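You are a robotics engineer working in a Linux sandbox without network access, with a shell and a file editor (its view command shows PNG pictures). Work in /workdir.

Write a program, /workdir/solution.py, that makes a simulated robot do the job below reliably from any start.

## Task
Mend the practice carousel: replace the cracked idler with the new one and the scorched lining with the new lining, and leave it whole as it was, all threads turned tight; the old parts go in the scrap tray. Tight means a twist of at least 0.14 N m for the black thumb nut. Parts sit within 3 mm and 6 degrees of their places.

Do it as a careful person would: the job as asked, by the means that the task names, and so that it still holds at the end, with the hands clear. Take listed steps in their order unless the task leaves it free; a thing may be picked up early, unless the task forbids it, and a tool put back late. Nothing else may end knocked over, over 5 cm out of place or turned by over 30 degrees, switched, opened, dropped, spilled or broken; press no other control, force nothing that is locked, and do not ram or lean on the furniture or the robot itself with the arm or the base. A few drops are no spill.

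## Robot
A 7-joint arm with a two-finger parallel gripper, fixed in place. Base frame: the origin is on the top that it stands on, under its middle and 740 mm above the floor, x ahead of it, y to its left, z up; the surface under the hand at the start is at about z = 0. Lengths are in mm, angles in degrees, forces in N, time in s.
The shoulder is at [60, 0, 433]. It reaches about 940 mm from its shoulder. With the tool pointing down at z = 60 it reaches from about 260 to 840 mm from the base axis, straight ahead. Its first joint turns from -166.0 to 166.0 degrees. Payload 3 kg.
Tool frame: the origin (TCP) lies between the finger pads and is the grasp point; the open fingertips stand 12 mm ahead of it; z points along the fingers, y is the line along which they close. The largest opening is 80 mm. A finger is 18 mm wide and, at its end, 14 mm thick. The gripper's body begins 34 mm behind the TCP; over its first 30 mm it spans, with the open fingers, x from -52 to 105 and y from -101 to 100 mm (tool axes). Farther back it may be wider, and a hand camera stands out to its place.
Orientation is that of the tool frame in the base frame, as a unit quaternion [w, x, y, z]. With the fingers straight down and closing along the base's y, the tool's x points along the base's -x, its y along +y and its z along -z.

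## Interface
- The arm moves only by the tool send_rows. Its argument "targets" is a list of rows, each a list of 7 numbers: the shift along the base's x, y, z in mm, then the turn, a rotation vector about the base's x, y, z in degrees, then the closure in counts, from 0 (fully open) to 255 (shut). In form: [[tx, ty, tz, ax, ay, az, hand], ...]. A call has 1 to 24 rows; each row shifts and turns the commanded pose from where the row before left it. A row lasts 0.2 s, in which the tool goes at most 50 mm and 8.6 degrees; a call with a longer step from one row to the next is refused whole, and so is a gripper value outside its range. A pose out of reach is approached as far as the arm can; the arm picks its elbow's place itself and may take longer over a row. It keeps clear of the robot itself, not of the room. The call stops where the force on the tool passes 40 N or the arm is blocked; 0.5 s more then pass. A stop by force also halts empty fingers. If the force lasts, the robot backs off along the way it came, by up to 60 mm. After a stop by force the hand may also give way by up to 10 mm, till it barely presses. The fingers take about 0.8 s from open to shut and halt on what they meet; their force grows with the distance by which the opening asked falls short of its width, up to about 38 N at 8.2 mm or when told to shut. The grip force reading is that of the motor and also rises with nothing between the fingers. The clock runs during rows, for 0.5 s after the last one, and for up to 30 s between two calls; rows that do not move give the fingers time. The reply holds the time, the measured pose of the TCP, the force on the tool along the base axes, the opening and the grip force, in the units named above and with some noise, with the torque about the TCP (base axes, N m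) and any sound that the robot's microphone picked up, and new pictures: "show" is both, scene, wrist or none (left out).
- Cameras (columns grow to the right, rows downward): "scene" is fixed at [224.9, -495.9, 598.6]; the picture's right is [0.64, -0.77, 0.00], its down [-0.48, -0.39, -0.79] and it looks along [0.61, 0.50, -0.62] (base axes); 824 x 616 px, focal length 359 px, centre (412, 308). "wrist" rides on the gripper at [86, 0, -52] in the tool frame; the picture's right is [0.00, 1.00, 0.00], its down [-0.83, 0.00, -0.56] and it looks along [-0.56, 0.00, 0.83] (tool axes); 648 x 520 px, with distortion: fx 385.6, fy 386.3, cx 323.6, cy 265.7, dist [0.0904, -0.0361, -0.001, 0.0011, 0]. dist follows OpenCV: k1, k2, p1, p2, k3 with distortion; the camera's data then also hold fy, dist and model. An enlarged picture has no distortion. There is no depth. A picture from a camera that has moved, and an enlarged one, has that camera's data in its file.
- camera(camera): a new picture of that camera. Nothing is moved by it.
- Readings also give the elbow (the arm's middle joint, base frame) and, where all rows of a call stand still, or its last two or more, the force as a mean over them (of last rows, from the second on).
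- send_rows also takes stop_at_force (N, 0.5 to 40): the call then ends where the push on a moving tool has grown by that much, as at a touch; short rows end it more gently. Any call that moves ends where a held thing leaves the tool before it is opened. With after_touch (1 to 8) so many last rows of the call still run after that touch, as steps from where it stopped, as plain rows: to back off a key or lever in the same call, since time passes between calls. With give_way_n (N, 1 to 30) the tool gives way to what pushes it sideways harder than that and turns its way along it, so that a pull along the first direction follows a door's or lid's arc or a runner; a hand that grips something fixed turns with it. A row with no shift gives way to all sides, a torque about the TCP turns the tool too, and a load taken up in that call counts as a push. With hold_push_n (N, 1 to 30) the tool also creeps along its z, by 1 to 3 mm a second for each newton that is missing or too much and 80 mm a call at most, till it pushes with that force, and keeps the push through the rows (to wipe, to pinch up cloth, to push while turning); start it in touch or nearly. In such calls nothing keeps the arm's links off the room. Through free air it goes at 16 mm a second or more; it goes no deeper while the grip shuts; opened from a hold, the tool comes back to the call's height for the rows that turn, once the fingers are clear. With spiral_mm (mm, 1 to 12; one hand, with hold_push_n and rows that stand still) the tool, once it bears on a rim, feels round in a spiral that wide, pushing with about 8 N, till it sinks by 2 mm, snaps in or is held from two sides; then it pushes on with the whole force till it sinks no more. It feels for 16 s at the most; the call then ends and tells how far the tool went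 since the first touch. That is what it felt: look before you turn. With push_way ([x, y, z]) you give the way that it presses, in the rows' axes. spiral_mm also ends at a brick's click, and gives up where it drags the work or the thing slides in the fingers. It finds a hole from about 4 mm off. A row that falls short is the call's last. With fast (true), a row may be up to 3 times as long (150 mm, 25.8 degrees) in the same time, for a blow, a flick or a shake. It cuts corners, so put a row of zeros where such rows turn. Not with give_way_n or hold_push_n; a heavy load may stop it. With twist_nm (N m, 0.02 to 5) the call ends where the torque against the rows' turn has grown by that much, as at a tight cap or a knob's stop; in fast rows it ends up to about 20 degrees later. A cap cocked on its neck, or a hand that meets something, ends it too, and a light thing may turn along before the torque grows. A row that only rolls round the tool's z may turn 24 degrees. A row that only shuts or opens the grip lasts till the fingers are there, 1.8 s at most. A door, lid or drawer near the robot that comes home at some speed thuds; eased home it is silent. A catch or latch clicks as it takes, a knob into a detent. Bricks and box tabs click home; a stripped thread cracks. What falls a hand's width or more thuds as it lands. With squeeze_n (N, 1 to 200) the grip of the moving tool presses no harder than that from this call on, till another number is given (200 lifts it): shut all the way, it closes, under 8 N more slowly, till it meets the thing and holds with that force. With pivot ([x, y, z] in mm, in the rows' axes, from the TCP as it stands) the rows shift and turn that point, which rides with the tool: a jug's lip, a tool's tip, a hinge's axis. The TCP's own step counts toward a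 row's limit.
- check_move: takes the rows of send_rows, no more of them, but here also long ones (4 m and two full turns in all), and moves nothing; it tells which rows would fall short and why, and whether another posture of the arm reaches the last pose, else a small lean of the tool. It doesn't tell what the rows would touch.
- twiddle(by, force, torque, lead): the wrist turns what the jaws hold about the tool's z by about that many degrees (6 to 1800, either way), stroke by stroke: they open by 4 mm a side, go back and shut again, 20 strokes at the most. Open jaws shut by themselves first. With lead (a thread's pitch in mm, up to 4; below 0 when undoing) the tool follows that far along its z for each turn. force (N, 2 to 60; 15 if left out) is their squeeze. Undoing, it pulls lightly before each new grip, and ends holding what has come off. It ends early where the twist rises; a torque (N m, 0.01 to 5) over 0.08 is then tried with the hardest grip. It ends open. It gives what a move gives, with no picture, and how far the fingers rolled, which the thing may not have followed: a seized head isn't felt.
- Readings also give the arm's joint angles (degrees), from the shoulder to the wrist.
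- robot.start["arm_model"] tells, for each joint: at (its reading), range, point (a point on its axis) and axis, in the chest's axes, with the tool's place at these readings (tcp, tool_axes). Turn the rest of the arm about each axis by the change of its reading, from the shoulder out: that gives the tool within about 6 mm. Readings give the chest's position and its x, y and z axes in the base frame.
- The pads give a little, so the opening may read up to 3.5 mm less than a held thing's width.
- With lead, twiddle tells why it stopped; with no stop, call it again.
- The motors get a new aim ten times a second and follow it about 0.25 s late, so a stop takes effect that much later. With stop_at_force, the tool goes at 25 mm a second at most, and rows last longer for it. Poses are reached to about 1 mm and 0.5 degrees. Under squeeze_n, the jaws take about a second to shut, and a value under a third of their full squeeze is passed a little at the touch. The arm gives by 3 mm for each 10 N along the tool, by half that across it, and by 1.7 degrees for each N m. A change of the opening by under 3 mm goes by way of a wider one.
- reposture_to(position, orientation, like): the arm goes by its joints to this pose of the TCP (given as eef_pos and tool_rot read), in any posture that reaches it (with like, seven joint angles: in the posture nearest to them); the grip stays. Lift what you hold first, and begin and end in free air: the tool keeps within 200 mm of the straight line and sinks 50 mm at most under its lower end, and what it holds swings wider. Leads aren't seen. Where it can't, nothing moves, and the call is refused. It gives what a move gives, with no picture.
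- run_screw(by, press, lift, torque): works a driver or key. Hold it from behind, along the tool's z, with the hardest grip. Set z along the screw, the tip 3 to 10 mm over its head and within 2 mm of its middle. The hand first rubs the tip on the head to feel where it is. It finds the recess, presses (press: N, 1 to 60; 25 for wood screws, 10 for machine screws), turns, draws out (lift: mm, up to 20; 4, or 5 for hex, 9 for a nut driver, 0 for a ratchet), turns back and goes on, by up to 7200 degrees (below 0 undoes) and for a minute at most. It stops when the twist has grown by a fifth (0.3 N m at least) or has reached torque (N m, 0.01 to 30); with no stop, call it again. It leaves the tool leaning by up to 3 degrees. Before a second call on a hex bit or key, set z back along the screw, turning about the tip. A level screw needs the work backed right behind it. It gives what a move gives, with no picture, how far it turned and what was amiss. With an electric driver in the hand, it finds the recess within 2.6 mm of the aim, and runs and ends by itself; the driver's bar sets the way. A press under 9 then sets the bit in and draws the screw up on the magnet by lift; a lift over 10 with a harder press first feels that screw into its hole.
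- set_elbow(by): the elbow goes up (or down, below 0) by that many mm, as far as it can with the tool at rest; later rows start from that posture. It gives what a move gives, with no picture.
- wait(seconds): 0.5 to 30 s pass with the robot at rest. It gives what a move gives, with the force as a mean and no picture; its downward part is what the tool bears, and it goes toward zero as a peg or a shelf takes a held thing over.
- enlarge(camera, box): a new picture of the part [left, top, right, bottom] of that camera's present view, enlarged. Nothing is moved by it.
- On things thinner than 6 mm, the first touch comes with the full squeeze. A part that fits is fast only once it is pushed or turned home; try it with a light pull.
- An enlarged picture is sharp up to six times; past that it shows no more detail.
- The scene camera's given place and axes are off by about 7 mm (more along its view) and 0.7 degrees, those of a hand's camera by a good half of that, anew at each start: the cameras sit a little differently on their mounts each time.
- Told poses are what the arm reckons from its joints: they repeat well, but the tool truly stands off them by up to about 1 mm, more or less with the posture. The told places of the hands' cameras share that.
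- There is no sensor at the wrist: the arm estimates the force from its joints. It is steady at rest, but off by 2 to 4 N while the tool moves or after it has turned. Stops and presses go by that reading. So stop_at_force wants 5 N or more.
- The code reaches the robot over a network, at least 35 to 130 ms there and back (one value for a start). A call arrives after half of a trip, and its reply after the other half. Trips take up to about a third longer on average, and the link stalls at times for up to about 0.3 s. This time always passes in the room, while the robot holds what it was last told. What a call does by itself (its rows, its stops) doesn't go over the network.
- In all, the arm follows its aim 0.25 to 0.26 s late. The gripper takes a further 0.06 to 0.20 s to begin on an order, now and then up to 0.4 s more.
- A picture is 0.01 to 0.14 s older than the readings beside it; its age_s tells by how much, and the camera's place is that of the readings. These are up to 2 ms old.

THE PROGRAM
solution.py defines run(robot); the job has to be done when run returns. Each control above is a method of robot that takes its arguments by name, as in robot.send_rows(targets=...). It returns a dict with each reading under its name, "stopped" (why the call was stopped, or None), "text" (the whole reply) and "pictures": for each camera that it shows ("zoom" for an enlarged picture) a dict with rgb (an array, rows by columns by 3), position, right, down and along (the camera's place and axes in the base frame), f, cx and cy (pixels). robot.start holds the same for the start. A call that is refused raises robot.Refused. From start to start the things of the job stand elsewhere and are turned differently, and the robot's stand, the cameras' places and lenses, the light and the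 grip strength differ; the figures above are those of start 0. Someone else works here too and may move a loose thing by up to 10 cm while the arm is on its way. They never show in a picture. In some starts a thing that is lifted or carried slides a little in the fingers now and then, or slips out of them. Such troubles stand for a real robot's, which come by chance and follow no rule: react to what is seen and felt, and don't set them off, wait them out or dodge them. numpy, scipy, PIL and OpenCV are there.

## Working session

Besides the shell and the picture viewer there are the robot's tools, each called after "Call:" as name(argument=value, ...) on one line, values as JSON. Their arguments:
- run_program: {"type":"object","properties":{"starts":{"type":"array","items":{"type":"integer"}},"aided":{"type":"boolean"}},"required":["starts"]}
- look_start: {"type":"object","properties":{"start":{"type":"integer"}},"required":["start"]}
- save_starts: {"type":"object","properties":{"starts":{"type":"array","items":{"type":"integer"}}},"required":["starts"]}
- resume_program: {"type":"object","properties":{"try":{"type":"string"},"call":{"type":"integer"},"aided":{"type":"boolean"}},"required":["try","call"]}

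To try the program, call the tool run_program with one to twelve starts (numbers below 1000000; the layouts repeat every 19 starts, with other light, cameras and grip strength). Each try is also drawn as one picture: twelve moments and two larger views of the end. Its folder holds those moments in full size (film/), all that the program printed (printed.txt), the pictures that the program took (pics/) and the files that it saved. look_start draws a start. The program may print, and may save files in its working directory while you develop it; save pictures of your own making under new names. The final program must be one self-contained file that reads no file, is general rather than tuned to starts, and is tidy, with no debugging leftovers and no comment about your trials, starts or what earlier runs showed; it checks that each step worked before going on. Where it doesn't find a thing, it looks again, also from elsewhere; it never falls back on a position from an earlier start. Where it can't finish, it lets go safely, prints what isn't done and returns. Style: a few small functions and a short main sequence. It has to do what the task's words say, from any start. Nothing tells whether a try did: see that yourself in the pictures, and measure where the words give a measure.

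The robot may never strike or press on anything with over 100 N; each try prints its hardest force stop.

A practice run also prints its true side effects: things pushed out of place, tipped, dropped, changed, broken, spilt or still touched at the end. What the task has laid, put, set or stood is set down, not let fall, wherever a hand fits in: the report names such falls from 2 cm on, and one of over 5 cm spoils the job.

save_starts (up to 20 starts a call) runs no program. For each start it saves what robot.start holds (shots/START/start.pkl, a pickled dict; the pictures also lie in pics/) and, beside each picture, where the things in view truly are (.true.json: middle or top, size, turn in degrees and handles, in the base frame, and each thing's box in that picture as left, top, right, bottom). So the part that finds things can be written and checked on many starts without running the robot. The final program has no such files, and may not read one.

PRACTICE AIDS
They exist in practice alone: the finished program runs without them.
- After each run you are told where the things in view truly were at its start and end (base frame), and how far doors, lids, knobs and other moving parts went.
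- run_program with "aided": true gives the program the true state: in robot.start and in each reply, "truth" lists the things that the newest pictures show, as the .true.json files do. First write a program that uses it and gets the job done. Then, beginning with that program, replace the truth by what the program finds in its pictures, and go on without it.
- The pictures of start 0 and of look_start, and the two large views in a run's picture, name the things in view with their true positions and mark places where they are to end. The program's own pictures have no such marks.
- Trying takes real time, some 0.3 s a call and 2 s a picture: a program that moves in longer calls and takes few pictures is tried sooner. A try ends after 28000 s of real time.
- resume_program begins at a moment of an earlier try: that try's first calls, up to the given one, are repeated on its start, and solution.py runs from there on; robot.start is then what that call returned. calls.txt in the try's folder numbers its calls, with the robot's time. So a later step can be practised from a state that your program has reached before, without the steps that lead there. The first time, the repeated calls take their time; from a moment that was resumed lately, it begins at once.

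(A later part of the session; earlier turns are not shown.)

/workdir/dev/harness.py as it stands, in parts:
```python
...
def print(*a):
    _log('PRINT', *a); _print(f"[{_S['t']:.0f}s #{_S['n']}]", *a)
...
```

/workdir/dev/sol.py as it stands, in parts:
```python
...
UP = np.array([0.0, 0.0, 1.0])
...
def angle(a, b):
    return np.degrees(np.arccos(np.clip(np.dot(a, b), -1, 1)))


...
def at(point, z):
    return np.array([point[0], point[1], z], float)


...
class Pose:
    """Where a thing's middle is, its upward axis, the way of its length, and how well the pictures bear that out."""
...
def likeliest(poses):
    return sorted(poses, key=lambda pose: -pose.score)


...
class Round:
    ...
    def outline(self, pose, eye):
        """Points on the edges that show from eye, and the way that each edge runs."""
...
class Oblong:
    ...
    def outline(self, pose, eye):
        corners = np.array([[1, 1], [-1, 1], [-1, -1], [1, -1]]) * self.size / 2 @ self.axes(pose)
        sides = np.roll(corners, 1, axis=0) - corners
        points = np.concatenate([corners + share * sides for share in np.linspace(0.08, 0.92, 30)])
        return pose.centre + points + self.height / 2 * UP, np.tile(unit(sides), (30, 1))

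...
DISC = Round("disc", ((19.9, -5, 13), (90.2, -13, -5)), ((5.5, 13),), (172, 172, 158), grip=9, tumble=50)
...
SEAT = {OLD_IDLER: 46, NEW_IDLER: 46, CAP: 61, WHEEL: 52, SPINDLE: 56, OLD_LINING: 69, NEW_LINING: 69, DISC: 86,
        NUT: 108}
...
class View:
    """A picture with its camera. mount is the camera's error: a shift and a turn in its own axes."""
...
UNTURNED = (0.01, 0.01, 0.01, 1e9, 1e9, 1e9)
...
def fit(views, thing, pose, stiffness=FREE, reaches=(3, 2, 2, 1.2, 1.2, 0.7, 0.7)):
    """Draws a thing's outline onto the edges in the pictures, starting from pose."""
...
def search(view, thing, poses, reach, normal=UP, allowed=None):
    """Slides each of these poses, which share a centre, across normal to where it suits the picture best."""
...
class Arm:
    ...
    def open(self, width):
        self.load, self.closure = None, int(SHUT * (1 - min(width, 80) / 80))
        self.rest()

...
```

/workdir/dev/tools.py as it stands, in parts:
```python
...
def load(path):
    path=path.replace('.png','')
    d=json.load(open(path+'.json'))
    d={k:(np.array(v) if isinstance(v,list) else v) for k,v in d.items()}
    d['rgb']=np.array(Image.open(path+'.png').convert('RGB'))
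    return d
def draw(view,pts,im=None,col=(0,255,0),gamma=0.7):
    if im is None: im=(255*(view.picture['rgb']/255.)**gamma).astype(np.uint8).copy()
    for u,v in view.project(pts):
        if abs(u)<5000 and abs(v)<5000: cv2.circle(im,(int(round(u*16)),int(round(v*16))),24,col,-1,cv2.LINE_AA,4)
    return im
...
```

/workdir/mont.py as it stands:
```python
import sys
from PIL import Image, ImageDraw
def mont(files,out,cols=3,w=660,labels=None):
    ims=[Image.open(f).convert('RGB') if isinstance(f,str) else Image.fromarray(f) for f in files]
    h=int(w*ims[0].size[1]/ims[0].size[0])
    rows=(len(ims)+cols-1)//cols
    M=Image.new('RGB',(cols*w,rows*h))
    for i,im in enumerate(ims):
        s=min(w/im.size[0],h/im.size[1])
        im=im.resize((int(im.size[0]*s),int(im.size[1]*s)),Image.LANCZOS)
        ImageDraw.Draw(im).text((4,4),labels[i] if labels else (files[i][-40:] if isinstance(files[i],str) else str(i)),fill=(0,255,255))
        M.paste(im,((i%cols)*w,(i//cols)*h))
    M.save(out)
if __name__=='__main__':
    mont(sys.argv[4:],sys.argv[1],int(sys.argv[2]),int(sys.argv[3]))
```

```bash
cd /workdir/dev && cat job.py
```

```text
# ---------------------------------------------------------------- the bench

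CELL = 4
STATIONS = (20, -25, 65, -70)
FLOORS = (0, 18, 36, 65, 81)


class Bench:
    """What is known of the table: where each thing was last seen, and where the table is bare."""

    def __init__(self, arm):
        self.arm, self.poses, self.pins, self.close_view = arm, {}, {}, None
        self.spindle = self.places = self.room = self.margin = None

    def look_round(self, point, heights):
        """Four pictures from over point, a quarter turn apart."""
        views = []
        for turn, z in zip((-90, 0, 90, 180), heights * 2):
            self.arm.move(at(point, z), outward(point) + turn, UP)
            views.append(self.arm.look())
        return views

    def survey(self, toward):
        self.arm.unwind(toward)
        return self.look_round(self.arm.pos, (380, 380))

    def candidates(self, views, thing, floors=(0,)):
        """Where a thing may be, going by pictures from high up."""
        found = sightings(views, thing, lambda view: [at(view.ground(), z + thing.height / 2) for z in floors], 400,
                          self.on_table)
        return [pose for i, pose in enumerate(found)
                if pose.score > FAINT and all(apart(pose.centre, other.centre) > 40 for other in found[:i])]

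    def explore(self):
        """Finds the carousel, sets the camera true on it, and notes what lies round it."""
        views = []
        for count, toward in enumerate(STATIONS):
            views += self.survey(toward)
            discs = self.candidates(views, DISC, (73,)) if count else []
            if discs and discs[0].score > SEEN:
                break
        else:
            raise Unfinished("the carousel is nowhere to be seen")
        centre = discs[0].centre
        self.arm.unwind(outward(centre))
        self.arm.move(at(centre, 300), outward(centre) - 90)
        near = self.look_round(centre, (210, 160))
        self.arm.mount, self.spindle = calibrate(near, centre)
        for view in views:
            view.remount(self.arm.mount)
        self.pins = dict.fromkeys((NUT, DISC, OLD_LINING, NEW_LINING), self.spindle)
        self.poses = {part: Pose(at(self.spindle, SEAT[part])) for part in (SPINDLE, WHEEL, OLD_LINING, DISC, NUT)}
        self.note(TRAY, self.candidates(views, TRAY))
        self.chart(views + near)
        self.note(NEW_IDLER, self.candidates(views, NEW_IDLER, (0, 18)))
        self.note(NEW_LINING, self.candidates(views, NEW_LINING, (0, 18)))
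        if NEW_LINING in self.poses:
            self.note(BOARD, sightings(views, BOARD, lambda _: [at(self.poses[NEW_LINING].centre, 3)], 60))

    def note(self, thing, poses):
        if poses and poses[0].score > SURE:
            self.poses[thing] = poses[0]

    def chart(self, views):
        """Maps how far each cell is from anything but bare table (room) and from where the table ends (margin)."""
        maps = [view.flatten(self.spindle, UP, 700, CELL) for view in views]
        self.places = maps[0][1]
        away = apart(self.places, self.spindle)
        wood = np.median(np.concatenate([rgb[seen & (abs(away - 200) < 60)] for rgb, _, seen, _ in maps]), axis=0)
        bare = np.any([seen & (likeness(rgb, wood) > 0.5) for rgb, _, seen, _ in maps], axis=0)
        self.poses[BASE] = min(BASE.standing(self.spindle), key=lambda p: bare[BASE.outside(p, self.places) < 0].sum())
        other = (~bare & (self.clearance(self.places) > 20)).astype(np.float32)
        other = cv2.morphologyEx(other, cv2.MORPH_OPEN, np.ones((15, 15), np.uint8))
        beyond = np.any([self.lookup(other, self.spindle + share * (self.places - self.spindle)) > 0.5
                         for share in np.linspace(0.2, 1, 20)], axis=0)

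        def depth(mask):
            return CELL * cv2.distanceTransform(mask.astype(np.uint8), cv2.DIST_L2, 5)

        self.room, self.margin = depth(cv2.medianBlur(bare.astype(np.uint8), 3)), depth(~beyond) - depth(beyond)

    def lookup(self, chart, points):
        return sample(chart, (points - self.places[0, 0])[..., :2] / CELL)

    def on_table(self, points):
        return self.margin is None or self.lookup(self.margin, points) > -10

    def clearance(self, points, but=()):
        return np.min([thing.outside(pose, points) for thing, pose in self.poses.items() if thing not in but], axis=0)

    def heights(self, points, but):
        """How high things stand at these points. What bounds the table, like the card, is taken to rise steeply."""
        known = [thing.relief(pose, points) for thing, pose in self.poses.items() if thing is not but]
        return np.max(known + [np.maximum(20 - 2 * self.lookup(self.margin, points), 0)], axis=0)

    def hover(self, point, height):
        """Brings the camera over point, on a side from which the carousel doesn't hide it."""
        yaw = outward(point) + 85 * (apart(point, SHOULDER) < 720)
        if 15 < apart(point, self.spindle) < 170:
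            inward = bearing(self.spindle - point)
            yaw = wrist_yaw(inward + np.clip(wrap(yaw - inward), -85, 85), point)
        short = max(apart(point, SHOULDER) - 740, 0) + min(apart(point, SHOULDER) - 260, 0)
        self.arm.travel(at(point - short * heading(outward(point)), height), yaw)

    def inspect(self, thing, guess):
        """Looks closely at and round where the thing is thought to be; gives its pose, or None."""
        for _ in range(2):
            self.hover(guess.centre, 200 if thing.span > 50 else CARRY_HEIGHT)
            view = self.arm.look()
            pose = settle(view, thing, guess, 12)
            if pose.score < SURE:
                centres = [at(guess.centre, z + thing.height / 2) for z in ((0,) if thing is TRAY else FLOORS)]
                pose = likeliest([pose] + sightings([view], thing, lambda _: centres, 140, self.on_table))[0]
            if pose.score < FAINT:
                return None
            if apart(pose.centre, guess.centre) < 25:
                break
            guess = pose
        if thing.span < 50:
            view = self.arm.zoom(view, pose.centre, thing.span + 12)
            pose = settle(view, thing, pose, 4)
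        self.close_view = view
        return pose if pose.score > SEEN else None

    def guesses(self, thing):
        """Where to look for a thing: where it was last, then wherever pictures from high up suggest."""
        yield self.poses.pop(thing, None) or Pose(at(self.spindle, SEAT.get(thing, thing.height / 2)))
        for toward in STATIONS:
            yield from self.candidates(self.survey(toward), thing, (0,) if thing is TRAY else FLOORS)[:3]

    def find(self, thing):
        for guess in self.guesses(thing):
            pose = self.inspect(thing, guess)
            if pose:
                self.poses[thing] = pose
                return pose
        raise Unfinished(f"the {thing.name} is nowhere to be seen")

    def check_hold(self, part):
        """Looks how the part sits in the fingers. Its distance shows least well, so small changes of that are ignored."""
        arm, back = self.arm, self.arm.turn.inv()
        guess = Pose(arm.pos + arm.turn.apply(arm.hold.centre), arm.turn.apply(arm.hold.axis))
        view = arm.zoom(arm.look(), guess.centre, part.span + 10)
        pose = straightened([view], part, settle(view, part, guess, 10), guess.axis)
        centre, ray = back.apply(pose.centre - arm.pos), back.apply(unit(pose.centre - view.eye))
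        depth = (arm.hold.centre[0] - centre[0]) / ray[0]
        if pose.score > SEEN:
            arm.hold = Pose(centre + depth * ray * (abs(depth) < 4), back.apply(pose.axis))
        return pose

    def free_spot(self, part, wanted):
        """A bare place near the carousel and in easy reach, with up to wanted mm free round the part."""
        free = np.min([self.room, self.margin - (10 if part is DISC else 60), self.clearance(self.places, [part])], 0)
        awkward = np.maximum(abs(apart(self.places, SHOULDER) - 490) - 170, 0)
        merit = np.minimum(free - part.span, wanted) - 0.15 * abs(apart(self.places, self.spindle) - 215) - awkward
        return self.places[np.unravel_index(merit.argmax(), merit.shape)]

    def roomiest(self, part, poses):
        """Of these poses of a part, the one that the hand gets at best, with the tool's yaw and axis for it."""
        hand, choices = hand_points(2 * part.radius + 12), []
        for pose in poses:
            axis = reaching(pose.centre)
            for swing in range(-100, 191, 5):
                turn = attitude(outward(pose.centre) + swing, axis)
                points = pose.centre + part.grip * axis + turn.apply(hand)
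                clash = np.clip(self.heights(points, part) - points[:, 2], 0, 15)
                facing, skew, _ = turn.inv().apply(pose.axis)
                trouble = 3 * clash.max() + 0.3 * clash.sum() + 200 * max(abs(skew) - 0.04, 0) + 0.02 * abs(swing)
                choices.append((trouble + angle(axis, UP) + 10 * (facing < -0.6), pose, swing, axis))
        _, pose, swing, axis = min(choices, key=lambda choice: choice[0])
        return pose, outward(pose.centre) + swing, axis

    def pin_yaw(self, part):
        """The tool's yaw at a part's pin. At the idler's, the spindle then stands between the palm and the camera."""
        pin = self.pins[part]
        return wrist_yaw(bearing(self.pins[CAP] - self.spindle), pin) if CAP in self.pins else outward(pin)

    def is_mounted(self, part, pose):
        return (part in self.pins and apart(pose.centre, self.pins[part]) < 4 and angle(pose.axis, UP) < 15
                and -5 < pose.centre[2] - SEAT[part] < (9 if part is NUT else 3))

    def is_parked(self, part, pose):
        return pose.centre[2] < 25 and self.clearance(pose.centre, [part]) > part.span

    def is_scrapped(self, part, pose):
        return pose.centre[2] < 25 and TRAY.outside(self.find(TRAY), pose.centre) < -8


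# ---------------------------------------------------------------- the steps

def twiddle(arm, until, **options):
    """Turns the nut until the robot stops for that reason; tells whether it did."""
    for _ in range(6):
        if until in (arm.read(arm.robot.twiddle(force=40, **options))["stopped"] or ""):
            return True
    return False


def straddle(bench, part, pose):
    """Brings the open fingers round a part, after a last look at it."""
    arm = bench.arm
    yaw, axis = (bench.pin_yaw(part), UP) if bench.is_mounted(part, pose) else bench.roomiest(part, [pose])[1:]
    arm.open(2 * part.radius + 12)
    arm.travel(pose.centre + (part.grip + 60) * axis, yaw, axis)
    view = arm.zoom(arm.look(), pose.centre, part.span + 10)
    ray = unit(pose.centre - bench.close_view.eye)
    pose = likeliest(fit([bench.close_view, view], part, replace(pose, centre=pose.centre + depth * ray))
                     for depth in range(-8, 9, 2))[0]
    pose = straightened([bench.close_view, view], part, pose, UP)
    if evidence(view, part, pose) < FAINT:
        raise Setback(f"the {part.name} is no longer where it was")
    bench.poses[part] = pose
    arm.move(pose.centre + (part.height / 2 + 22) * axis, step=12, within=0.6)
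    arm.lower(pose.centre + part.grip * axis)
    if arm.reply["stopped"]:
        arm.move(arm.pos + axis)
    if (arm.pos - pose.centre) @ axis > part.height / 2 + 9:
        raise Setback(f"something keeps the fingers from the {part.name}")
    return pose


def pick(bench, part, pose):
    arm = bench.arm
    pose = straddle(bench, part, pose)
    if part is CAP and CAP not in bench.pins:
        bench.pins.update(dict.fromkeys((CAP, OLD_IDLER, NEW_IDLER), pose.centre))
        bench.poses[OLD_IDLER] = Pose(at(pose.centre, SEAT[OLD_IDLER]))
    arm.hold = Pose(arm.turn.inv().apply(pose.centre - arm.pos), arm.turn.inv().apply(pose.axis))
    if part is NUT and bench.is_mounted(NUT, pose) and not twiddle(arm, "come off", by=-1800, lead=-1.0):
        raise Setback("the thumb nut didn't come off")
    arm.grip(part)
    arm.move(arm.aim + (50 if bench.is_mounted(part, pose) else 20) * UP, step=5)


def set_down(arm, part, pos, yaw, axis):
    """Lowers the held part onto what is under it, which should be when the TCP is at about pos, and lets go."""
    arm.travel(pos + 30 * UP, yaw, axis)
    arm.lower(pos - 8 * UP)
    if arm.pos[2] > pos[2] + 18:
        raise Setback(f"something is in the way of the {part.name}")
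    arm.open(2 * part.radius + 10)


def park(bench, part):
    """Stands the held part on bare table, leaning the hand to right it if it is held askew."""
    arm = bench.arm
    pitch = np.degrees(np.arctan2(arm.hold.axis[0], -arm.hold.axis[2]))
    lean = np.clip(wrap(pitch, 45), -35, 55 if abs(pitch) < 135 else 62)
    spot = at(bench.free_spot(part, 55 + 2 * abs(lean)), part.height / 2)
    bench.poses[part], yaw, axis = bench.roomiest(part, [Pose(spot)])
    if abs(lean) > 5:
        yaw, axis = outward(spot) + 180 * (lean < 0), leaning(abs(lean), outward(spot))
    set_down(arm, part, spot + part.grip * axis, yaw, axis)


def scrap(bench, part):
    """Lays the held part in the tray, beside what is there."""
    tray = bench.find(TRAY)
    grid = np.stack(np.meshgrid(np.arange(-54, 55, 9), np.arange(-30, 31, 10)), -1).reshape(-1, 2)
    spots = at(tray.centre, 4 + part.height / 2) + grid @ TRAY.axes(tray)
    free = np.minimum(-TRAY.outside(tray, spots) - 5, bench.clearance(spots, [part, TRAY]))
    pose, yaw, axis = bench.roomiest(part, [Pose(spot) for spot in spots[free >= min(part.radius + 5, free.max())]])
    bench.poses[part] = pose
    set_down(bench.arm, part, pose.centre + part.grip * axis, yaw, axis)


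def feel_in(arm):
    """Feels round for the hole with the held part, and pushes it on."""
    arm.read(arm.robot.send_rows(targets=[[0] * 6 + [SHUT]] * 10, hold_push_n=8, spiral_mm=4))


def mount(bench, part):
    """Slips the held part down its pin to its seat; the nut only as far as its thread."""
    arm, seat = bench.arm, at(bench.pins[part], SEAT[part] + 6 * (part is NUT))
    if angle(arm.hold.axis, -UP) > 8:
        return park(bench, part)
    arm.travel(at(seat, CARRY_HEIGHT), bench.pin_yaw(part))
    bench.check_hold(part)
    if angle(arm.hold.axis, -UP) > 8 or abs(arm.hold.centre[0]) > 7:
        raise Setback(f"the {part.name} has shifted in the fingers")
    target = seat - arm.turn.apply(arm.hold.centre)
    tip = 112 if apart(seat, bench.spindle) < 10 else 66
    arm.move(target + (tip + 12 + part.height / 2 - seat[2]) * UP, step=12, within=0.4)
    arm.lower(target - 3 * UP)
    for _ in range(2):
        if arm.pos[2] > target[2] + 2.5:
            feel_in(arm)
    if arm.pos[2] > target[2] + 2.5:
        raise Setback(f"the {part.name} didn't go down its pin")
    if part is CAP:
        arm.read(arm.robot.send_rows(targets=[[0] * 6 + [SHUT]] * 8, hold_push_n=22))
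    bench.poses[part] = Pose(seat)
    arm.open(2 * part.radius + 10)


def bring(bench, part, put, is_there):
    """Moves a part with put until a look shows that it is there."""
    for _ in range(10):
        try:
            if bench.arm.load:
                park(bench, part)
            pose = bench.find(part)
            if is_there(part, pose):
                return
            pick(bench, part, pose)
            put(bench, part)
        except Setback as setback:
            print(f"Trying again: {setback}.")
    raise Unfinished(f"the {part.name} didn't get to its place")


def tighten(bench):
    """Runs the nut down its thread, then tries it with the hardest grip."""
    arm = bench.arm
    for _ in range(3):
        straddle(bench, NUT, bench.find(NUT))
        if twiddle(arm, "torque asked", by=1800, lead=1.0, torque=0.22):
            arm.move(arm.pos, outward(arm.pos) + 45)
            arm.grip(NUT)
            held_fast = not arm.send(arm.aim, arm.yaw - 20, twist_nm=0.2)
            arm.open(2 * NUT.radius + 12)
            if held_fast and bench.find(NUT).centre[2] < SEAT[NUT] + 3:
                return
    raise Unfinished("the thumb nut isn't tight")


def run(robot):
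    bench = Bench(Arm(robot))
    aside, away, home = (park, bench.is_parked), (scrap, bench.is_scrapped), (mount, bench.is_mounted)
    try:
        bench.explore()
        for part, goal in ((NUT, aside), (DISC, aside), (OLD_LINING, away), (CAP, aside), (OLD_IDLER, away),
                           (NEW_IDLER, home), (CAP, home), (NEW_LINING, home), (DISC, home), (NUT, home)):
            bring(bench, part, *goal)
        tighten(bench)
        print("The carousel is mended.")
    except (Unfinished, Setback) as trouble:
        print(f"Not done: {trouble}.")
```

```bash
cd /workdir/dev && cat harness.py build.sh lg.sh tools.py t9.py ed.py shots.py; ls ../runs | tail -30
```

```text
# ======================= practice harness (not part of the final program)
import pickle, time, traceback, functools
np.set_printoptions(suppress=True, precision=1, linewidth=200, floatmode='fixed')
_T = {}; _LOG = open('log.txt', 'w'); _S = dict(t=0, n=0, pic=0, bench=None)
_NAMES = {'thumb nut': 'black thumb nut', 'disc': 'carousel disc'}
def _log(*a):
    _LOG.write(f"{_S['t']:6.1f} #{_S['n']} " + ' '.join(str(x) for x in a) + '\n'); _LOG.flush()
_print = print
def print(*a):
    _log('PRINT', *a); _print(f"[{_S['t']:.0f}s #{_S['n']}]", *a)
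def _ps(thing, p):
    if p is None: return 'None'
    t = _T.get(_NAMES.get(thing.name, thing.name))
    return f"{p.centre} tilt {angle(p.axis, UP):.1f} sc {p.score:.2f}" + (f" | err {p.centre - t['centre']} ttilt {t['tilt']}" if t else '')
class _Spy:
    def __init__(s, r): s._r = r; s.start = r.start; s.Refused = r.Refused
    def __getattr__(s, name):
        def call(**k):
            r = getattr(s._r, name)(**k); _S['n'] += 1; _S['t'] = r.get('t', _S['t'])
            for t in r.get('truth', []):
                if 'centre' in t: _T[t['name']] = t
            text = r.get('text', '')
            heard = [l for l in text.split('\n') if 'heard' in l or 'out of reach' in l or 'rolled' in l]
            if r.get('stopped') or heard or 'spiral_mm' in k:
                _log('   ', name, np.array(r.get('eef_pos', 0)), 'w', r.get('width'), 'F', r.get('force'), (r.get('stopped') or '')[:230], [h[:150] for h in heard])
            return r
        return call
def _wrap(owner, name, after):
    f = owner[name] if isinstance(owner, dict) else getattr(owner, name)
    def g(*a, **k):
        t = time.process_time(); r = f(*a, **k); after(r, time.process_time() - t, *a); return r
    owner.__setitem__(name, g) if isinstance(owner, dict) else setattr(owner, name, g)
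def _shot(tag, view, thing, pose):
    _S['pic'] += 1; name = f"d{_S['pic']:03d}_{_S['n']}_{tag}_{thing.name.replace(' ', '_')}"
    pic = {k: v for k, v in view.picture.items() if k != 'rgb'}
    pickle.dump(dict(png=cv2.imencode('.jpg', view.picture['rgb'], [1, 97])[1], pic=pic, rows=int(view.size[1]), mount=_S['bench'].arm.mount, thing=thing.name, pose=vars(pose),
                     truth=dict(_T), pos=_S['bench'].arm.pos, turn=_S['bench'].arm.turn.as_matrix()), open(name + '.pkl', 'wb'))
_zoom = Arm.zoom
def _z(self, *a):
    _S['view'] = _zoom(self, *a); return _S['view']
Arm.zoom = _z
_wrap(Arm, 'look', lambda r, t, *a: _S.update(view=r))
_wrap(Bench, '__init__', lambda r, t, b, *a: _S.update(bench=b))
_wrap(Bench, 'inspect', lambda r, t, b, th, g: (_log('inspect', th.name, g.centre, '->', _ps(th, r), f'{t:.1f}s'), _shot('inspect', _S['view'], th, r or g)))
_wrap(Bench, 'candidates', lambda r, t, b, v, th, *a: _log('cands', th.name, [_ps(th, p) for p in r[:3]], f'{t:.1f}s'))
def _held(r, t, b, th):
    a = b.arm; _log('held', th.name, 'was', _S['hold'], 'now', a.hold.centre, 'seen', a.turn.inv().apply(r.centre - a.pos), _ps(th, r)); _shot('held', _S['view'], th, r)
_wrap(Bench, 'check_hold', _held)
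def _explored(r, t, b):
    _log('explored', f'{t:.0f}s', b.arm.mount, {k.name: (v.centre, round(bearing(v.way))) for k, v in b.poses.items()})
    im = np.stack([np.clip(b.margin, 0, 127) * 2, np.clip(b.room, 0, 127) * 2, np.clip(b.heights(b.places, None), 0, 80) * 3], -1)
    cv2.imwrite('chart.png', im[::-1].astype(np.uint8))
_wrap(Bench, 'explore', _explored)
_wrap(Bench, 'roomiest', lambda r, t, b, th, *a: _log('roomiest', th.name, r[0].centre, round(r[1]), round(angle(r[2], UP)), f'{t:.1f}s'))
_wrap(Arm, 'grip', lambda r, t, a, th: _S.update(hold=a.hold.centre) or _log('grip', th.name, a.pos, a.width, a.reply['finger_force'], np.round(a.reply['joint angles'])))
_wrap(globals(), 'straddle', lambda r, t, b, th, *a: (_log('straddle', th.name, _ps(th, r), 'tcp', b.arm.pos), _shot('straddle', _S['view'], th, r)))
for _n in ('park', 'scrap', 'mount'):
    _wrap(globals(), _n, functools.partial(lambda n, r, t, b, th: _log(n.upper(), th.name, b.arm.pos, 'hold', b.arm.hold.centre), _n))
_run = run
def run(robot):
    try:
        (_main if '_main' in globals() else _run)(_Spy(robot))
    except Exception:
        print(traceback.format_exc()[-900:])
#!/bin/sh
# build.sh [extra files]: solution.py with the harness; build.sh final: without
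cd /workdir/dev
if [ "$1" = final ]; then cat vis.py arm.py job.py > ../solution.py; else cat vis.py arm.py job.py harness.py "$@" > ../solution.py; fi
cat vis.py arm.py job.py > sol.py
python3 -c "import ast;ast.parse(open('/workdir/solution.py').read())"
#!/bin/sh
# compact log
sed -e 's/stopped in row [0-9]*: the force on the tool changed by as much as was asked[^[]*/TOUCH /; s/    send_rows/ rows/; s/  */ /g; s/\[ /[/g; s/ \[\]$//' /workdir/runs/$1/log.txt | cut -c1-${2:-190}
import json, numpy as np, cv2, sys, pickle, time, glob
sys.path.insert(0,'/workdir')
from PIL import Image
from mont import mont
np.set_printoptions(suppress=True,precision=2,linewidth=200)
def load(path):
    path=path.replace('.png','')
    d=json.load(open(path+'.json'))
    d={k:(np.array(v) if isinstance(v,list) else v) for k,v in d.items()}
    d['rgb']=np.array(Image.open(path+'.png').convert('RGB'))
    return d
def draw(view,pts,im=None,col=(0,255,0),gamma=0.7):
    if im is None: im=(255*(view.picture['rgb']/255.)**gamma).astype(np.uint8).copy()
    for u,v in view.project(pts):
        if abs(u)<5000 and abs(v)<5000: cv2.circle(im,(int(round(u*16)),int(round(v*16))),24,col,-1,cv2.LINE_AA,4)
    return im
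def shot(f):
    import sol
    d=pickle.load(open(f,'rb')); pic=dict(d['pic']); pic['rgb']=cv2.imdecode(d['png'],1)
    d['view']=sol.View(pic,d['mount'],d['rows']); d['pose']=sol.Pose(**d['pose'])
    d['thing']=[t for t in vars(sol).values() if isinstance(t,(sol.Round,sol.Oblong)) and t.name==d['thing']][0]
    d['true']=d['truth'].get({'thumb nut': 'black thumb nut', 'disc': 'carousel disc'}.get(d['thing'].name,d['thing'].name))
    return d
from tools import *
from sol import *
for s,c in ((1,(400,130,0)),(6,(398,232,0)),(10,(410,229,0))):
    fs=sorted(glob.glob(f'../runs/015_start{s}/pics/*wrist.png'))[9:13]
    t=time.time(); m,sp=calibrate([View(load(f),np.zeros(6),364) for f in fs],np.array(c,float)); print(m,sp,time.time()-t)
    for f in sorted(glob.glob(f'../runs/015_start{s}/d0*pkl')):
        d=shot(f); v=d['view']; v.remount(m)
        t=time.time(); p=settle(v,NUT,d['pose'],4); print('  ',p.centre-sp,angle(p.axis,UP),p.score,time.time()-t, [round(fit([v],replace(NUT,drums=((12,z,8),(7,-8,z))),Pose(at(sp,108)),LEVEL).score,2) for z in (-1,-2,-2.5,-3,-3.5,-4,-5)])
def edit(f,*pairs):
    s=open('/workdir/dev/'+f).read()
    for a,b in pairs:
        assert s.count(a)==1,(s.count(a),a)
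        s=s.replace(a,b)
    open('/workdir/dev/'+f,'w').write(s)
def between(f,a,b,new):
    s=open('/workdir/dev/'+f).read(); i=s.index(a); j=s.index(b,i+1) if b else len(s)
    open('/workdir/dev/'+f,'w').write(s[:i]+new+s[j:])
from tools import *
import sol
ims=[];L=[]
for f in sys.argv[3:]:
    d=shot(f); v=d['view']
    ims.append(draw(v,d['thing'].outline(d['pose'],v.eye)[0])); L.append(f.split('start')[-1][:-4]+' %.2f'%d['pose'].score)
mont(ims,'/workdir/v/a.png',int(sys.argv[1]),int(sys.argv[2]),L)
012_start0
012_start1
012_start10
012_start12
012_start13
012_start16
012_start2
012_start3
012_start4
012_start5
012_start7
012_start8
013_start6
014_start10
015_start1
015_start10
015_start6
016_start1
016_start10
016_start6
017_start0
017_start1
017_start11
017_start2
017_start3
017_start4
017_start5
017_start7
017_start8
017_start9
```

```bash
cd /workdir/dev && for s in 0 1 3 5 9; do ./lg.sh 017_start$s 260; ls ../runs/017_start$s/pics | grep wrist.png | tr '\n' ' '; echo; done
cat > t12.py <<'E'
from tools import *
from sol import *
import re
ims=[];L=[]
for s in (0,1,3,5,9):
    fs=sorted(glob.glob(f'../runs/017_start{s}/pics/*wrist.png'))[-4:]
    l=[x for x in open(f'../runs/017_start{s}/log.txt') if 'cands disc' in x][-1]
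    c=np.array([float(x) for x in re.search(r"\['\[([^\]]*)\]",l).group(1).split()])
    for f in fs:
        view=View(load(f),np.zeros(6),364)
        starts = [search(view, DISC, [Pose(at(c, SEAT[DISC] + z))], 30)[0] for z in range(-12, 13, 4)]
        disc = likeliest(fit([view], DISC, fit([view], DISC, start, UNTURNED)) for start in starts)[0]
        print(s,c,disc.centre,angle(disc.axis,UP),disc.score,[round(p.score,2) for p in starts])
        ims.append(draw(view,DISC.outline(disc,view.eye)[0],gamma=1)); L.append(f'{s} {disc.score:.2f}')
mont(ims,'/workdir/v/a.png',4,480,L)
E
python3 t12.py
```

```text
 43.0 #31 cands disc ['[620.9 -151.8 83.9] tilt 0.6 sc 0.80 | err [-1.1 3.2 -2.1] ttilt 0', '[606.7 -108.3 77.9] tilt 29.7 sc 0.28 | err [-15.3 46.7 -8.1] ttilt 0', '[718.9 126.4 82.0] tilt 28.5 sc 0.24 | err [96.9 281.4 -4.0] ttilt 0'] 3.3s
 69.5 #47 PRINT Not done: the carousel doesn't show from close by.
000_wrist.png 007_wrist.png 011_wrist.png 014_wrist.png 018_wrist.png 024_wrist.png 029_wrist.png 033_wrist.png 037_wrist.png 046_wrist.png 050_wrist.png 053_wrist.png 057_wrist.png 
 40.8 #29 cands disc ['[391.0 127.2 88.7] tilt 0.9 sc 0.83 | err [-9.0 -2.8 2.7] ttilt 0', '[530.5 367.6 86.5] tilt 13.8 sc 0.22 | err [130.5 237.6 0.5] ttilt 0'] 4.0s
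 69.8 #46 PRINT Not done: the carousel doesn't show from close by.
000_wrist.png 006_wrist.png 009_wrist.png 013_wrist.png 016_wrist.png 023_wrist.png 027_wrist.png 032_wrist.png 035_wrist.png 045_wrist.png 050_wrist.png 053_wrist.png 057_wrist.png 
 39.2 #28 cands disc ['[347.8 228.0 88.9] tilt 0.2 sc 0.83 | err [-2.2 -2.0 2.9] ttilt 0', '[392.5 208.5 76.5] tilt 24.5 sc 0.28 | err [42.5 -21.5 -9.5] ttilt 0'] 3.1s
 66.1 #45 PRINT Not done: the carousel doesn't show from close by.
000_wrist.png 006_wrist.png 009_wrist.png 013_wrist.png 016_wrist.png 023_wrist.png 026_wrist.png 030_wrist.png 033_wrist.png 042_wrist.png 047_wrist.png 051_wrist.png 054_wrist.png 
 39.9 #29 cands disc ['[497.8 281.8 85.0] tilt 0.1 sc 0.77 | err [-2.2 1.8 -1.0] ttilt 0'] 3.0s
 65.6 #44 PRINT Not done: the carousel doesn't show from close by.
000_wrist.png 006_wrist.png 009_wrist.png 013_wrist.png 016_wrist.png 023_wrist.png 026_wrist.png 030_wrist.png 035_wrist.png 043_wrist.png 046_wrist.png 050_wrist.png 053_wrist.png 
 40.0 #29 cands disc ['[550.4 283.9 83.4] tilt 0.3 sc 0.81 | err [0.4 3.9 -2.6] ttilt 0'] 3.4s
 68.4 #47 PRINT Not done: the carousel doesn't show from close by.
000_wrist.png 006_wrist.png 009_wrist.png 013_wrist.png 016_wrist.png 023_wrist.png 026_wrist.png 030_wrist.png 035_wrist.png 044_wrist.png 047_wrist.png 052_wrist.png 057_wrist.png 
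0 [ 620.9 -151.8   83.9] [ 621.31 -155.12   83.75] 0.34578435466578544 0.7014105141568346 [0.56, 0.58, 0.64, 0.63, 0.59, 0.59, 0.56]
0 [ 620.9 -151.8   83.9] [ 601.57 -142.48   98.22] 1.1135886431305946 0.19416889391447367 [0.46, 0.47, 0.47, 0.41, 0.38, 0.35, 0.32]
0 [ 620.9 -151.8   83.9] [ 620.24 -153.35   83.75] 0.36653575951525125 0.705775793761121 [0.57, 0.61, 0.67, 0.67, 0.61, 0.59, 0.52]
0 [ 620.9 -151.8   83.9] [ 620.3  -155.16   83.65] 0.7296174919906064 0.5981306819073168 [0.4, 0.42, 0.46, 0.45, 0.41, 0.39, 0.36]
1 [391.  127.2  88.7] [402.74 122.11  86.84] 0.5913592321157396 0.6842083012292145 [0.58, 0.59, 0.63, 0.69, 0.65, 0.6, 0.59]
1 [391.  127.2  88.7] [399.77 130.28  93.39] 0.7139262955352683 0.20436890024534413 [0.38, 0.36, 0.37, 0.34, 0.34, 0.3, 0.27]
1 [391.  127.2  88.7] [399.77 137.98  87.22] 0.6834773165489697 0.7303566870751319 [0.6, 0.62, 0.65, 0.71, 0.72, 0.68, 0.59]
1 [391.  127.2  88.7] [393.97 128.17  87.04] 0.6458593907726679 0.5504917066924426 [0.36, 0.38, 0.4, 0.45, 0.45, 0.41, 0.39]
3 [347.8 228.   88.9] [350.09 229.7   89.  ] 0.4301975812648308 0.6767588758302483 [0.57, 0.58, 0.6, 0.65, 0.66, 0.62, 0.62]
3 [347.8 228.   88.9] [337.4  223.1   97.07] 1.6261364905948759 0.16932197733128324 [0.39, 0.38, 0.39, 0.41, 0.37, 0.36, 0.33]
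3 [347.8 228.   88.9] [346.23 229.25  89.32] 0.30725995608505885 0.6448241558271585 [0.58, 0.59, 0.62, 0.7, 0.71, 0.68, 0.63]
3 [347.8 228.   88.9] [348.69 227.45  89.1 ] 0.223055219399497 0.5530478906052315 [0.37, 0.38, 0.39, 0.44, 0.46, 0.43, 0.38]
5 [497.8 281.8  85. ] [498.17 278.77  84.68] 0.12049697541430984 0.6861099083664526 [0.56, 0.58, 0.63, 0.62, 0.58, 0.58, 0.54]
5 [497.8 281.8  85. ] [490.35 275.09  94.86] 1.0802801964559876 0.2369767677884142 [0.42, 0.43, 0.42, 0.4, 0.37, 0.36, 0.31]
5 [497.8 281.8  85. ] [500.59 282.58  85.14] 0.3037385457582927 0.7196306195175438 [0.56, 0.58, 0.62, 0.66, 0.61, 0.57, 0.54]
5 [497.8 281.8  85. ] [498.09 281.81  85.45] 0.3397668738939316 0.5612831267702627 [0.38, 0.39, 0.42, 0.44, 0.41, 0.39, 0.38]
9 [550.4 283.9  83.4] [551.3  277.26  83.43] 0.3505616727744584 0.6614389193260064 [0.55, 0.6, 0.64, 0.61, 0.6, 0.6, 0.55]
9 [550.4 283.9  83.4] [546.58 275.58  85.94] 2.8393464381611477 0.2692069366198628 [0.45, 0.45, 0.45, 0.43, 0.41, 0.38, 0.33]
9 [550.4 283.9  83.4] [551.08 283.75  83.32] 0.2164516853959559 0.6504131676012631 [0.58, 0.64, 0.71, 0.7, 0.63, 0.59, 0.58]
9 [550.4 283.9  83.4] [547.9  280.38  83.42] 0.23370862130605533 0.6019409651001448 [0.39, 0.43, 0.44, 0.44, 0.44, 0.41, 0.37]
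```

View /workdir/v/a.png

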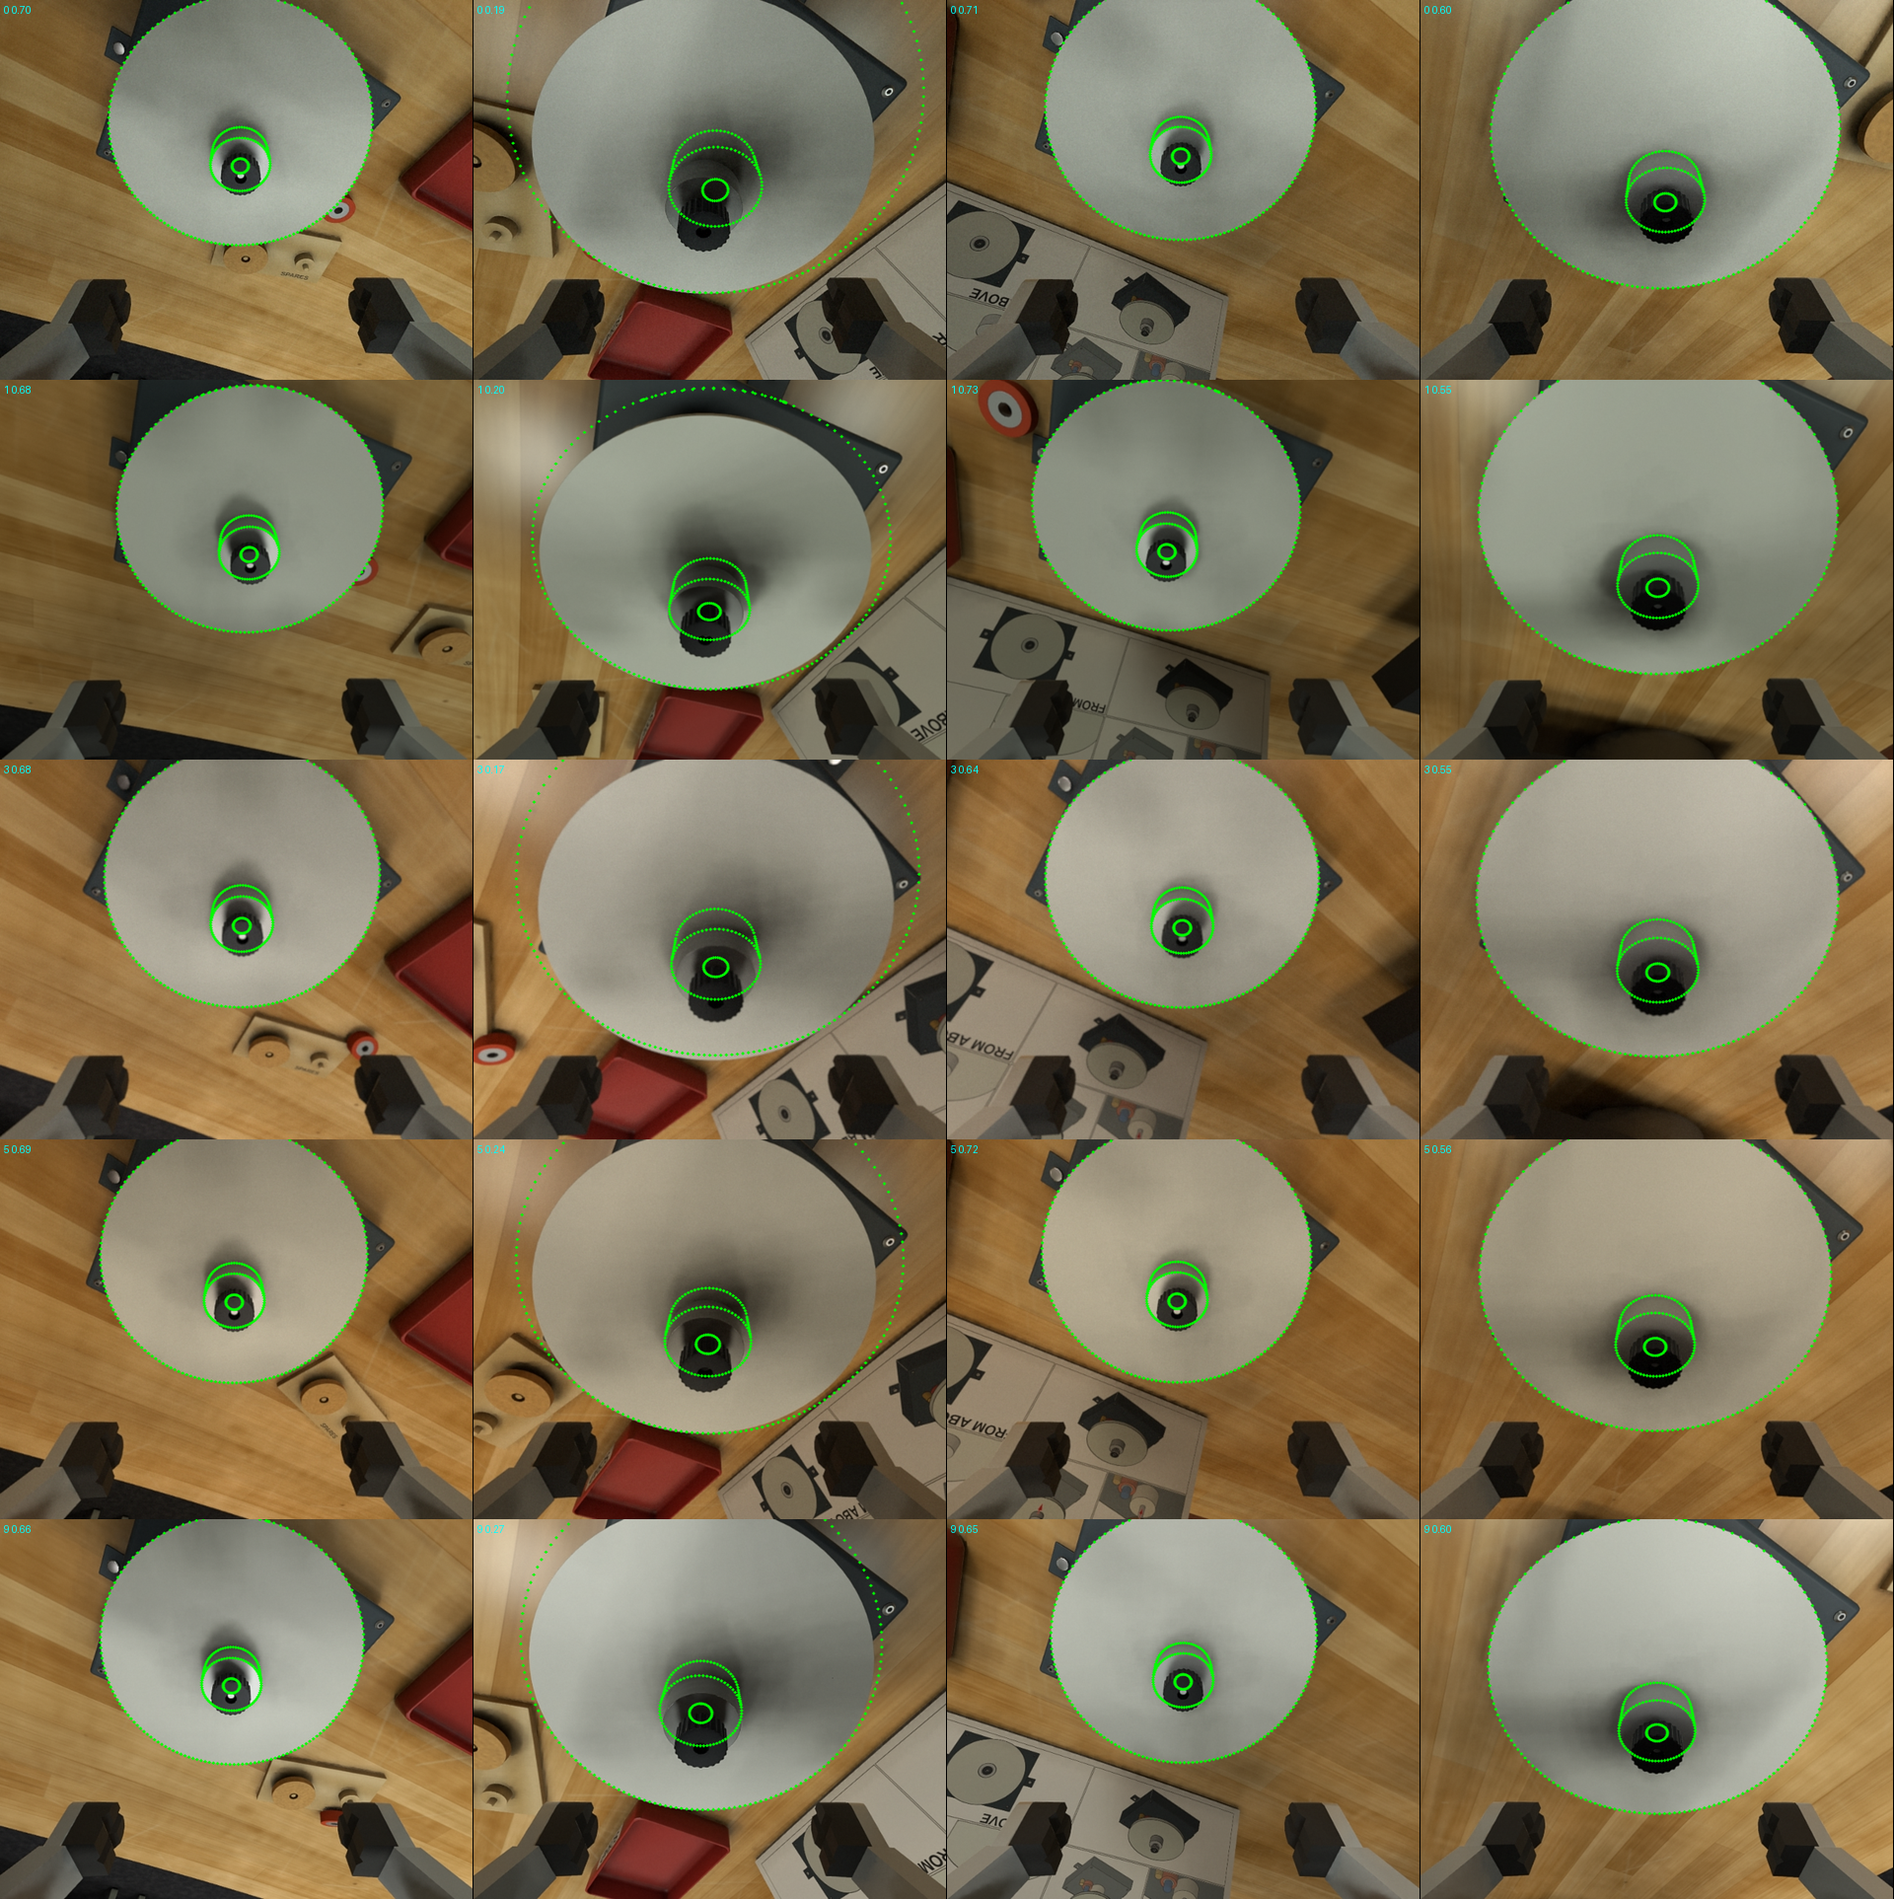

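```bash
cd /workdir/runs/017_start3 && tail -20 calls.txt | cut -c1-330; for f in 042 047 051 054; do cat pics/${f}_wrist.json | tr -d '\n ' | cut -c1-500; echo; done; ls pics | tr '\n' ' '
```

```text
26 38.5 s send_rows
27 39.2 s send_rows
28 39.3 s camera
29 43.2 s send_rows
30 48.2 s reposture_to
31 51.1 s send_rows
32 52.5 s send_rows
33 53.3 s send_rows
34 54.0 s send_rows
35 54.1 s camera
36 57.0 s send_rows
37 57.8 s send_rows
38 58.6 s send_rows
39 58.6 s camera
40 61.6 s send_rows
41 62.3 s send_rows
42 62.4 s camera
43 65.4 s send_rows
44 66.1 s send_rows
45 66.2 s camera
{"position":[293.8,294.6,261.8],"right":[0.7821,0.6232,-0.0007],"down":[0.5176,-0.649,0.5575],"along":[0.347,-0.4363,-0.8302],"f":385.6,"cx":323.6,"cy":265.7,"fy":386.3,"dist":[0.0904,-0.0361,-0.001,0.0011,0],"model":"radial","age_s":0.018}

{"position":[280.0,174.1,211.4],"right":[-0.6205,0.7842,-0.0009],"down":[0.6498,0.5149,0.5591],"along":[0.439,0.3464,-0.8291],"f":385.6,"cx":323.6,"cy":265.7,"fy":386.3,"dist":[0.0904,-0.0361,-0.001,0.0011,0],"model":"radial","age_s":0.046}

{"position":[401.5,159.1,261.6],"right":[-0.7836,-0.6213,0.0012],"down":[-0.5115,0.6462,0.5664],"along":[-0.3526,0.4432,-0.8242],"f":385.6,"cx":323.6,"cy":265.7,"fy":386.3,"dist":[0.0904,-0.0361,-0.001,0.0011,0],"model":"radial","age_s":0.025}

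{"position":[415.3,281.2,211.5],"right":[0.6208,-0.7839,0.0017],"down":[-0.649,-0.5128,0.562],"along":[-0.4397,-0.35,-0.8272],"f":385.6,"cx":323.6,"cy":265.7,"fy":386.3,"dist":[0.0904,-0.0361,-0.001,0.0011,0],"model":"radial","age_s":0.036}

000_scene.json 000_scene.png 000_wrist.json 000_wrist.png 006_wrist.json 006_wrist.png 009_wrist.json 009_wrist.png 013_wrist.json 013_wrist.png 016_wrist.json 016_wrist.png 023_wrist.json 023_wrist.png 026_wrist.json 026_wrist.png 030_wrist.json 030_wrist.png 033_wrist.json 033_wrist.png 042_wrist.json 042_wrist.png 047_wrist.json 047_wrist.png 051_wrist.json 051_wrist.png 054_wrist.json 054_wrist.png 
```

```bash
cd /workdir/dev && cat > t12.py <<'E'
from tools import *
from sol import *
import re
ims=[];L=[]
for s,t in ((1,(400,130)),(3,(350,230))):
    fs=sorted(glob.glob(f'../runs/017_start{s}/pics/*wrist.png'))[-4:]
    l=[x for x in open(f'../runs/017_start{s}/log.txt') if 'cands disc' in x][-1]
    c=np.array([float(x) for x in re.search(r"\['\[([^\]]*)\]",l).group(1).split()])
    for f in fs[1::2]:
        view=View(load(f),np.zeros(6),364)
        starts = [search(view, DISC, [Pose(at(c, SEAT[DISC] + z))], 30)[0] for z in range(-12, 13, 4)]
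        for p in starts:
            q=fit([view], DISC, p, UNTURNED); r=fit([view],DISC,q)
            print(s,p.centre,round(p.score,2),q.centre,round(q.score,2),r.centre,round(r.score,2))
        im=draw(view,DISC.outline(Pose(at(t,86)),view.eye)[0],gamma=1)
        ims.append(draw(view,DISC.outline(starts[3],view.eye)[0],im,(255,0,0))); L.append(f'{s}')
mont(ims,'/workdir/v/a.png',2,648,L)
E
python3 t12.py
```

```text
1 [396.16 127.2   74.  ] 0.38 [395.92 126.36  72.13] 0.18 [396.04 125.32  72.46] 0.18
1 [401.33 132.36  78.  ] 0.36 [402.1  132.7   77.07] 0.16 [401.82 132.47  77.41] 0.18
1 [398.75 132.36  82.  ] 0.37 [399.65 133.12  81.59] 0.18 [399.64 133.22  81.61] 0.18
1 [393.58 129.78  86.  ] 0.34 [394.   130.59  86.78] 0.15 [394.01 130.62  87.67] 0.16
1 [391.  127.2  90. ] 0.34 [391.17 126.89  90.32] 0.08 [391.98 127.37  90.27] 0.09
1 [398.75 129.78  94.  ] 0.3 [398.97 130.01  93.46] 0.16 [399.77 130.28  93.39] 0.2
1 [375.51 119.45  98.  ] 0.27 [376.79 119.5   97.05] 0.09 [378.18 120.47  96.71] 0.1
1 [378.09 116.87  74.  ] 0.36 [378.1  117.07  73.56] 0.18 [375.97 115.91  71.  ] 0.22
1 [378.09 119.45  78.  ] 0.38 [379.14 119.42  78.03] 0.19 [380.31 119.99  78.71] 0.18
1 [393.58 127.2   82.  ] 0.4 [393.7  128.17  87.  ] 0.59 [393.96 128.13  87.05] 0.55
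1 [391.  127.2  86. ] 0.45 [393.67 128.19  86.99] 0.6 [393.97 128.17  87.04] 0.55
1 [393.58 127.2   90.  ] 0.45 [393.72 128.19  87.  ] 0.59 [393.97 128.15  87.05] 0.55
1 [396.16 132.36  94.  ] 0.41 [396.18 131.87  94.52] 0.14 [396.38 131.81  94.54] 0.15
1 [391.   132.36  98.  ] 0.39 [391.1  134.05  98.73] 0.24 [391.09 134.06  98.19] 0.25
3 [347.8  225.42  74.  ] 0.39 [347.38 225.87  73.85] 0.16 [347.46 225.8   73.56] 0.16
3 [347.8  225.42  78.  ] 0.38 [347.76 225.8   77.68] 0.16 [347.38 225.53  79.17] 0.16
3 [342.64 225.42  82.  ] 0.39 [342.59 225.52  82.79] 0.09 [343.2  225.08  81.89] 0.1
3 [334.89 225.42  86.  ] 0.41 [335.87 225.83  84.95] 0.09 [336.57 226.15  84.21] 0.11
3 [337.47 222.84  90.  ] 0.37 [337.57 222.81  90.45] 0.07 [337.71 223.04  90.87] 0.09
3 [337.47 222.84  94.  ] 0.36 [336.99 222.48  95.12] 0.13 [337.01 222.41  95.08] 0.12
3 [337.47 222.84  98.  ] 0.33 [337.24 222.99  97.58] 0.13 [337.4  223.1   97.07] 0.17
3 [329.72 212.51  74.  ] 0.37 [331.4  214.08  77.43] 0.1 [330.67 213.69  76.39] 0.13
3 [332.31 215.09  78.  ] 0.38 [333.15 216.39  80.08] 0.15 [334.52 218.29  82.16] 0.2
3 [337.47 217.67  82.  ] 0.39 [337.8  218.16  82.46] 0.21 [337.74 217.49  82.12] 0.2
3 [347.8 228.   86. ] 0.44 [348.65 227.58  89.23] 0.55 [348.69 227.45  89.1 ] 0.55
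3 [350.38 228.    90.  ] 0.46 [348.64 227.59  89.21] 0.55 [348.69 227.46  89.13] 0.55
3 [352.96 230.58  94.  ] 0.43 [352.22 229.73  91.69] 0.27 [350.21 228.25  88.99] 0.49
3 [347.8  225.42  98.  ] 0.38 [348.06 226.43  96.64] 0.3 [348.15 226.8   97.24] 0.27
```

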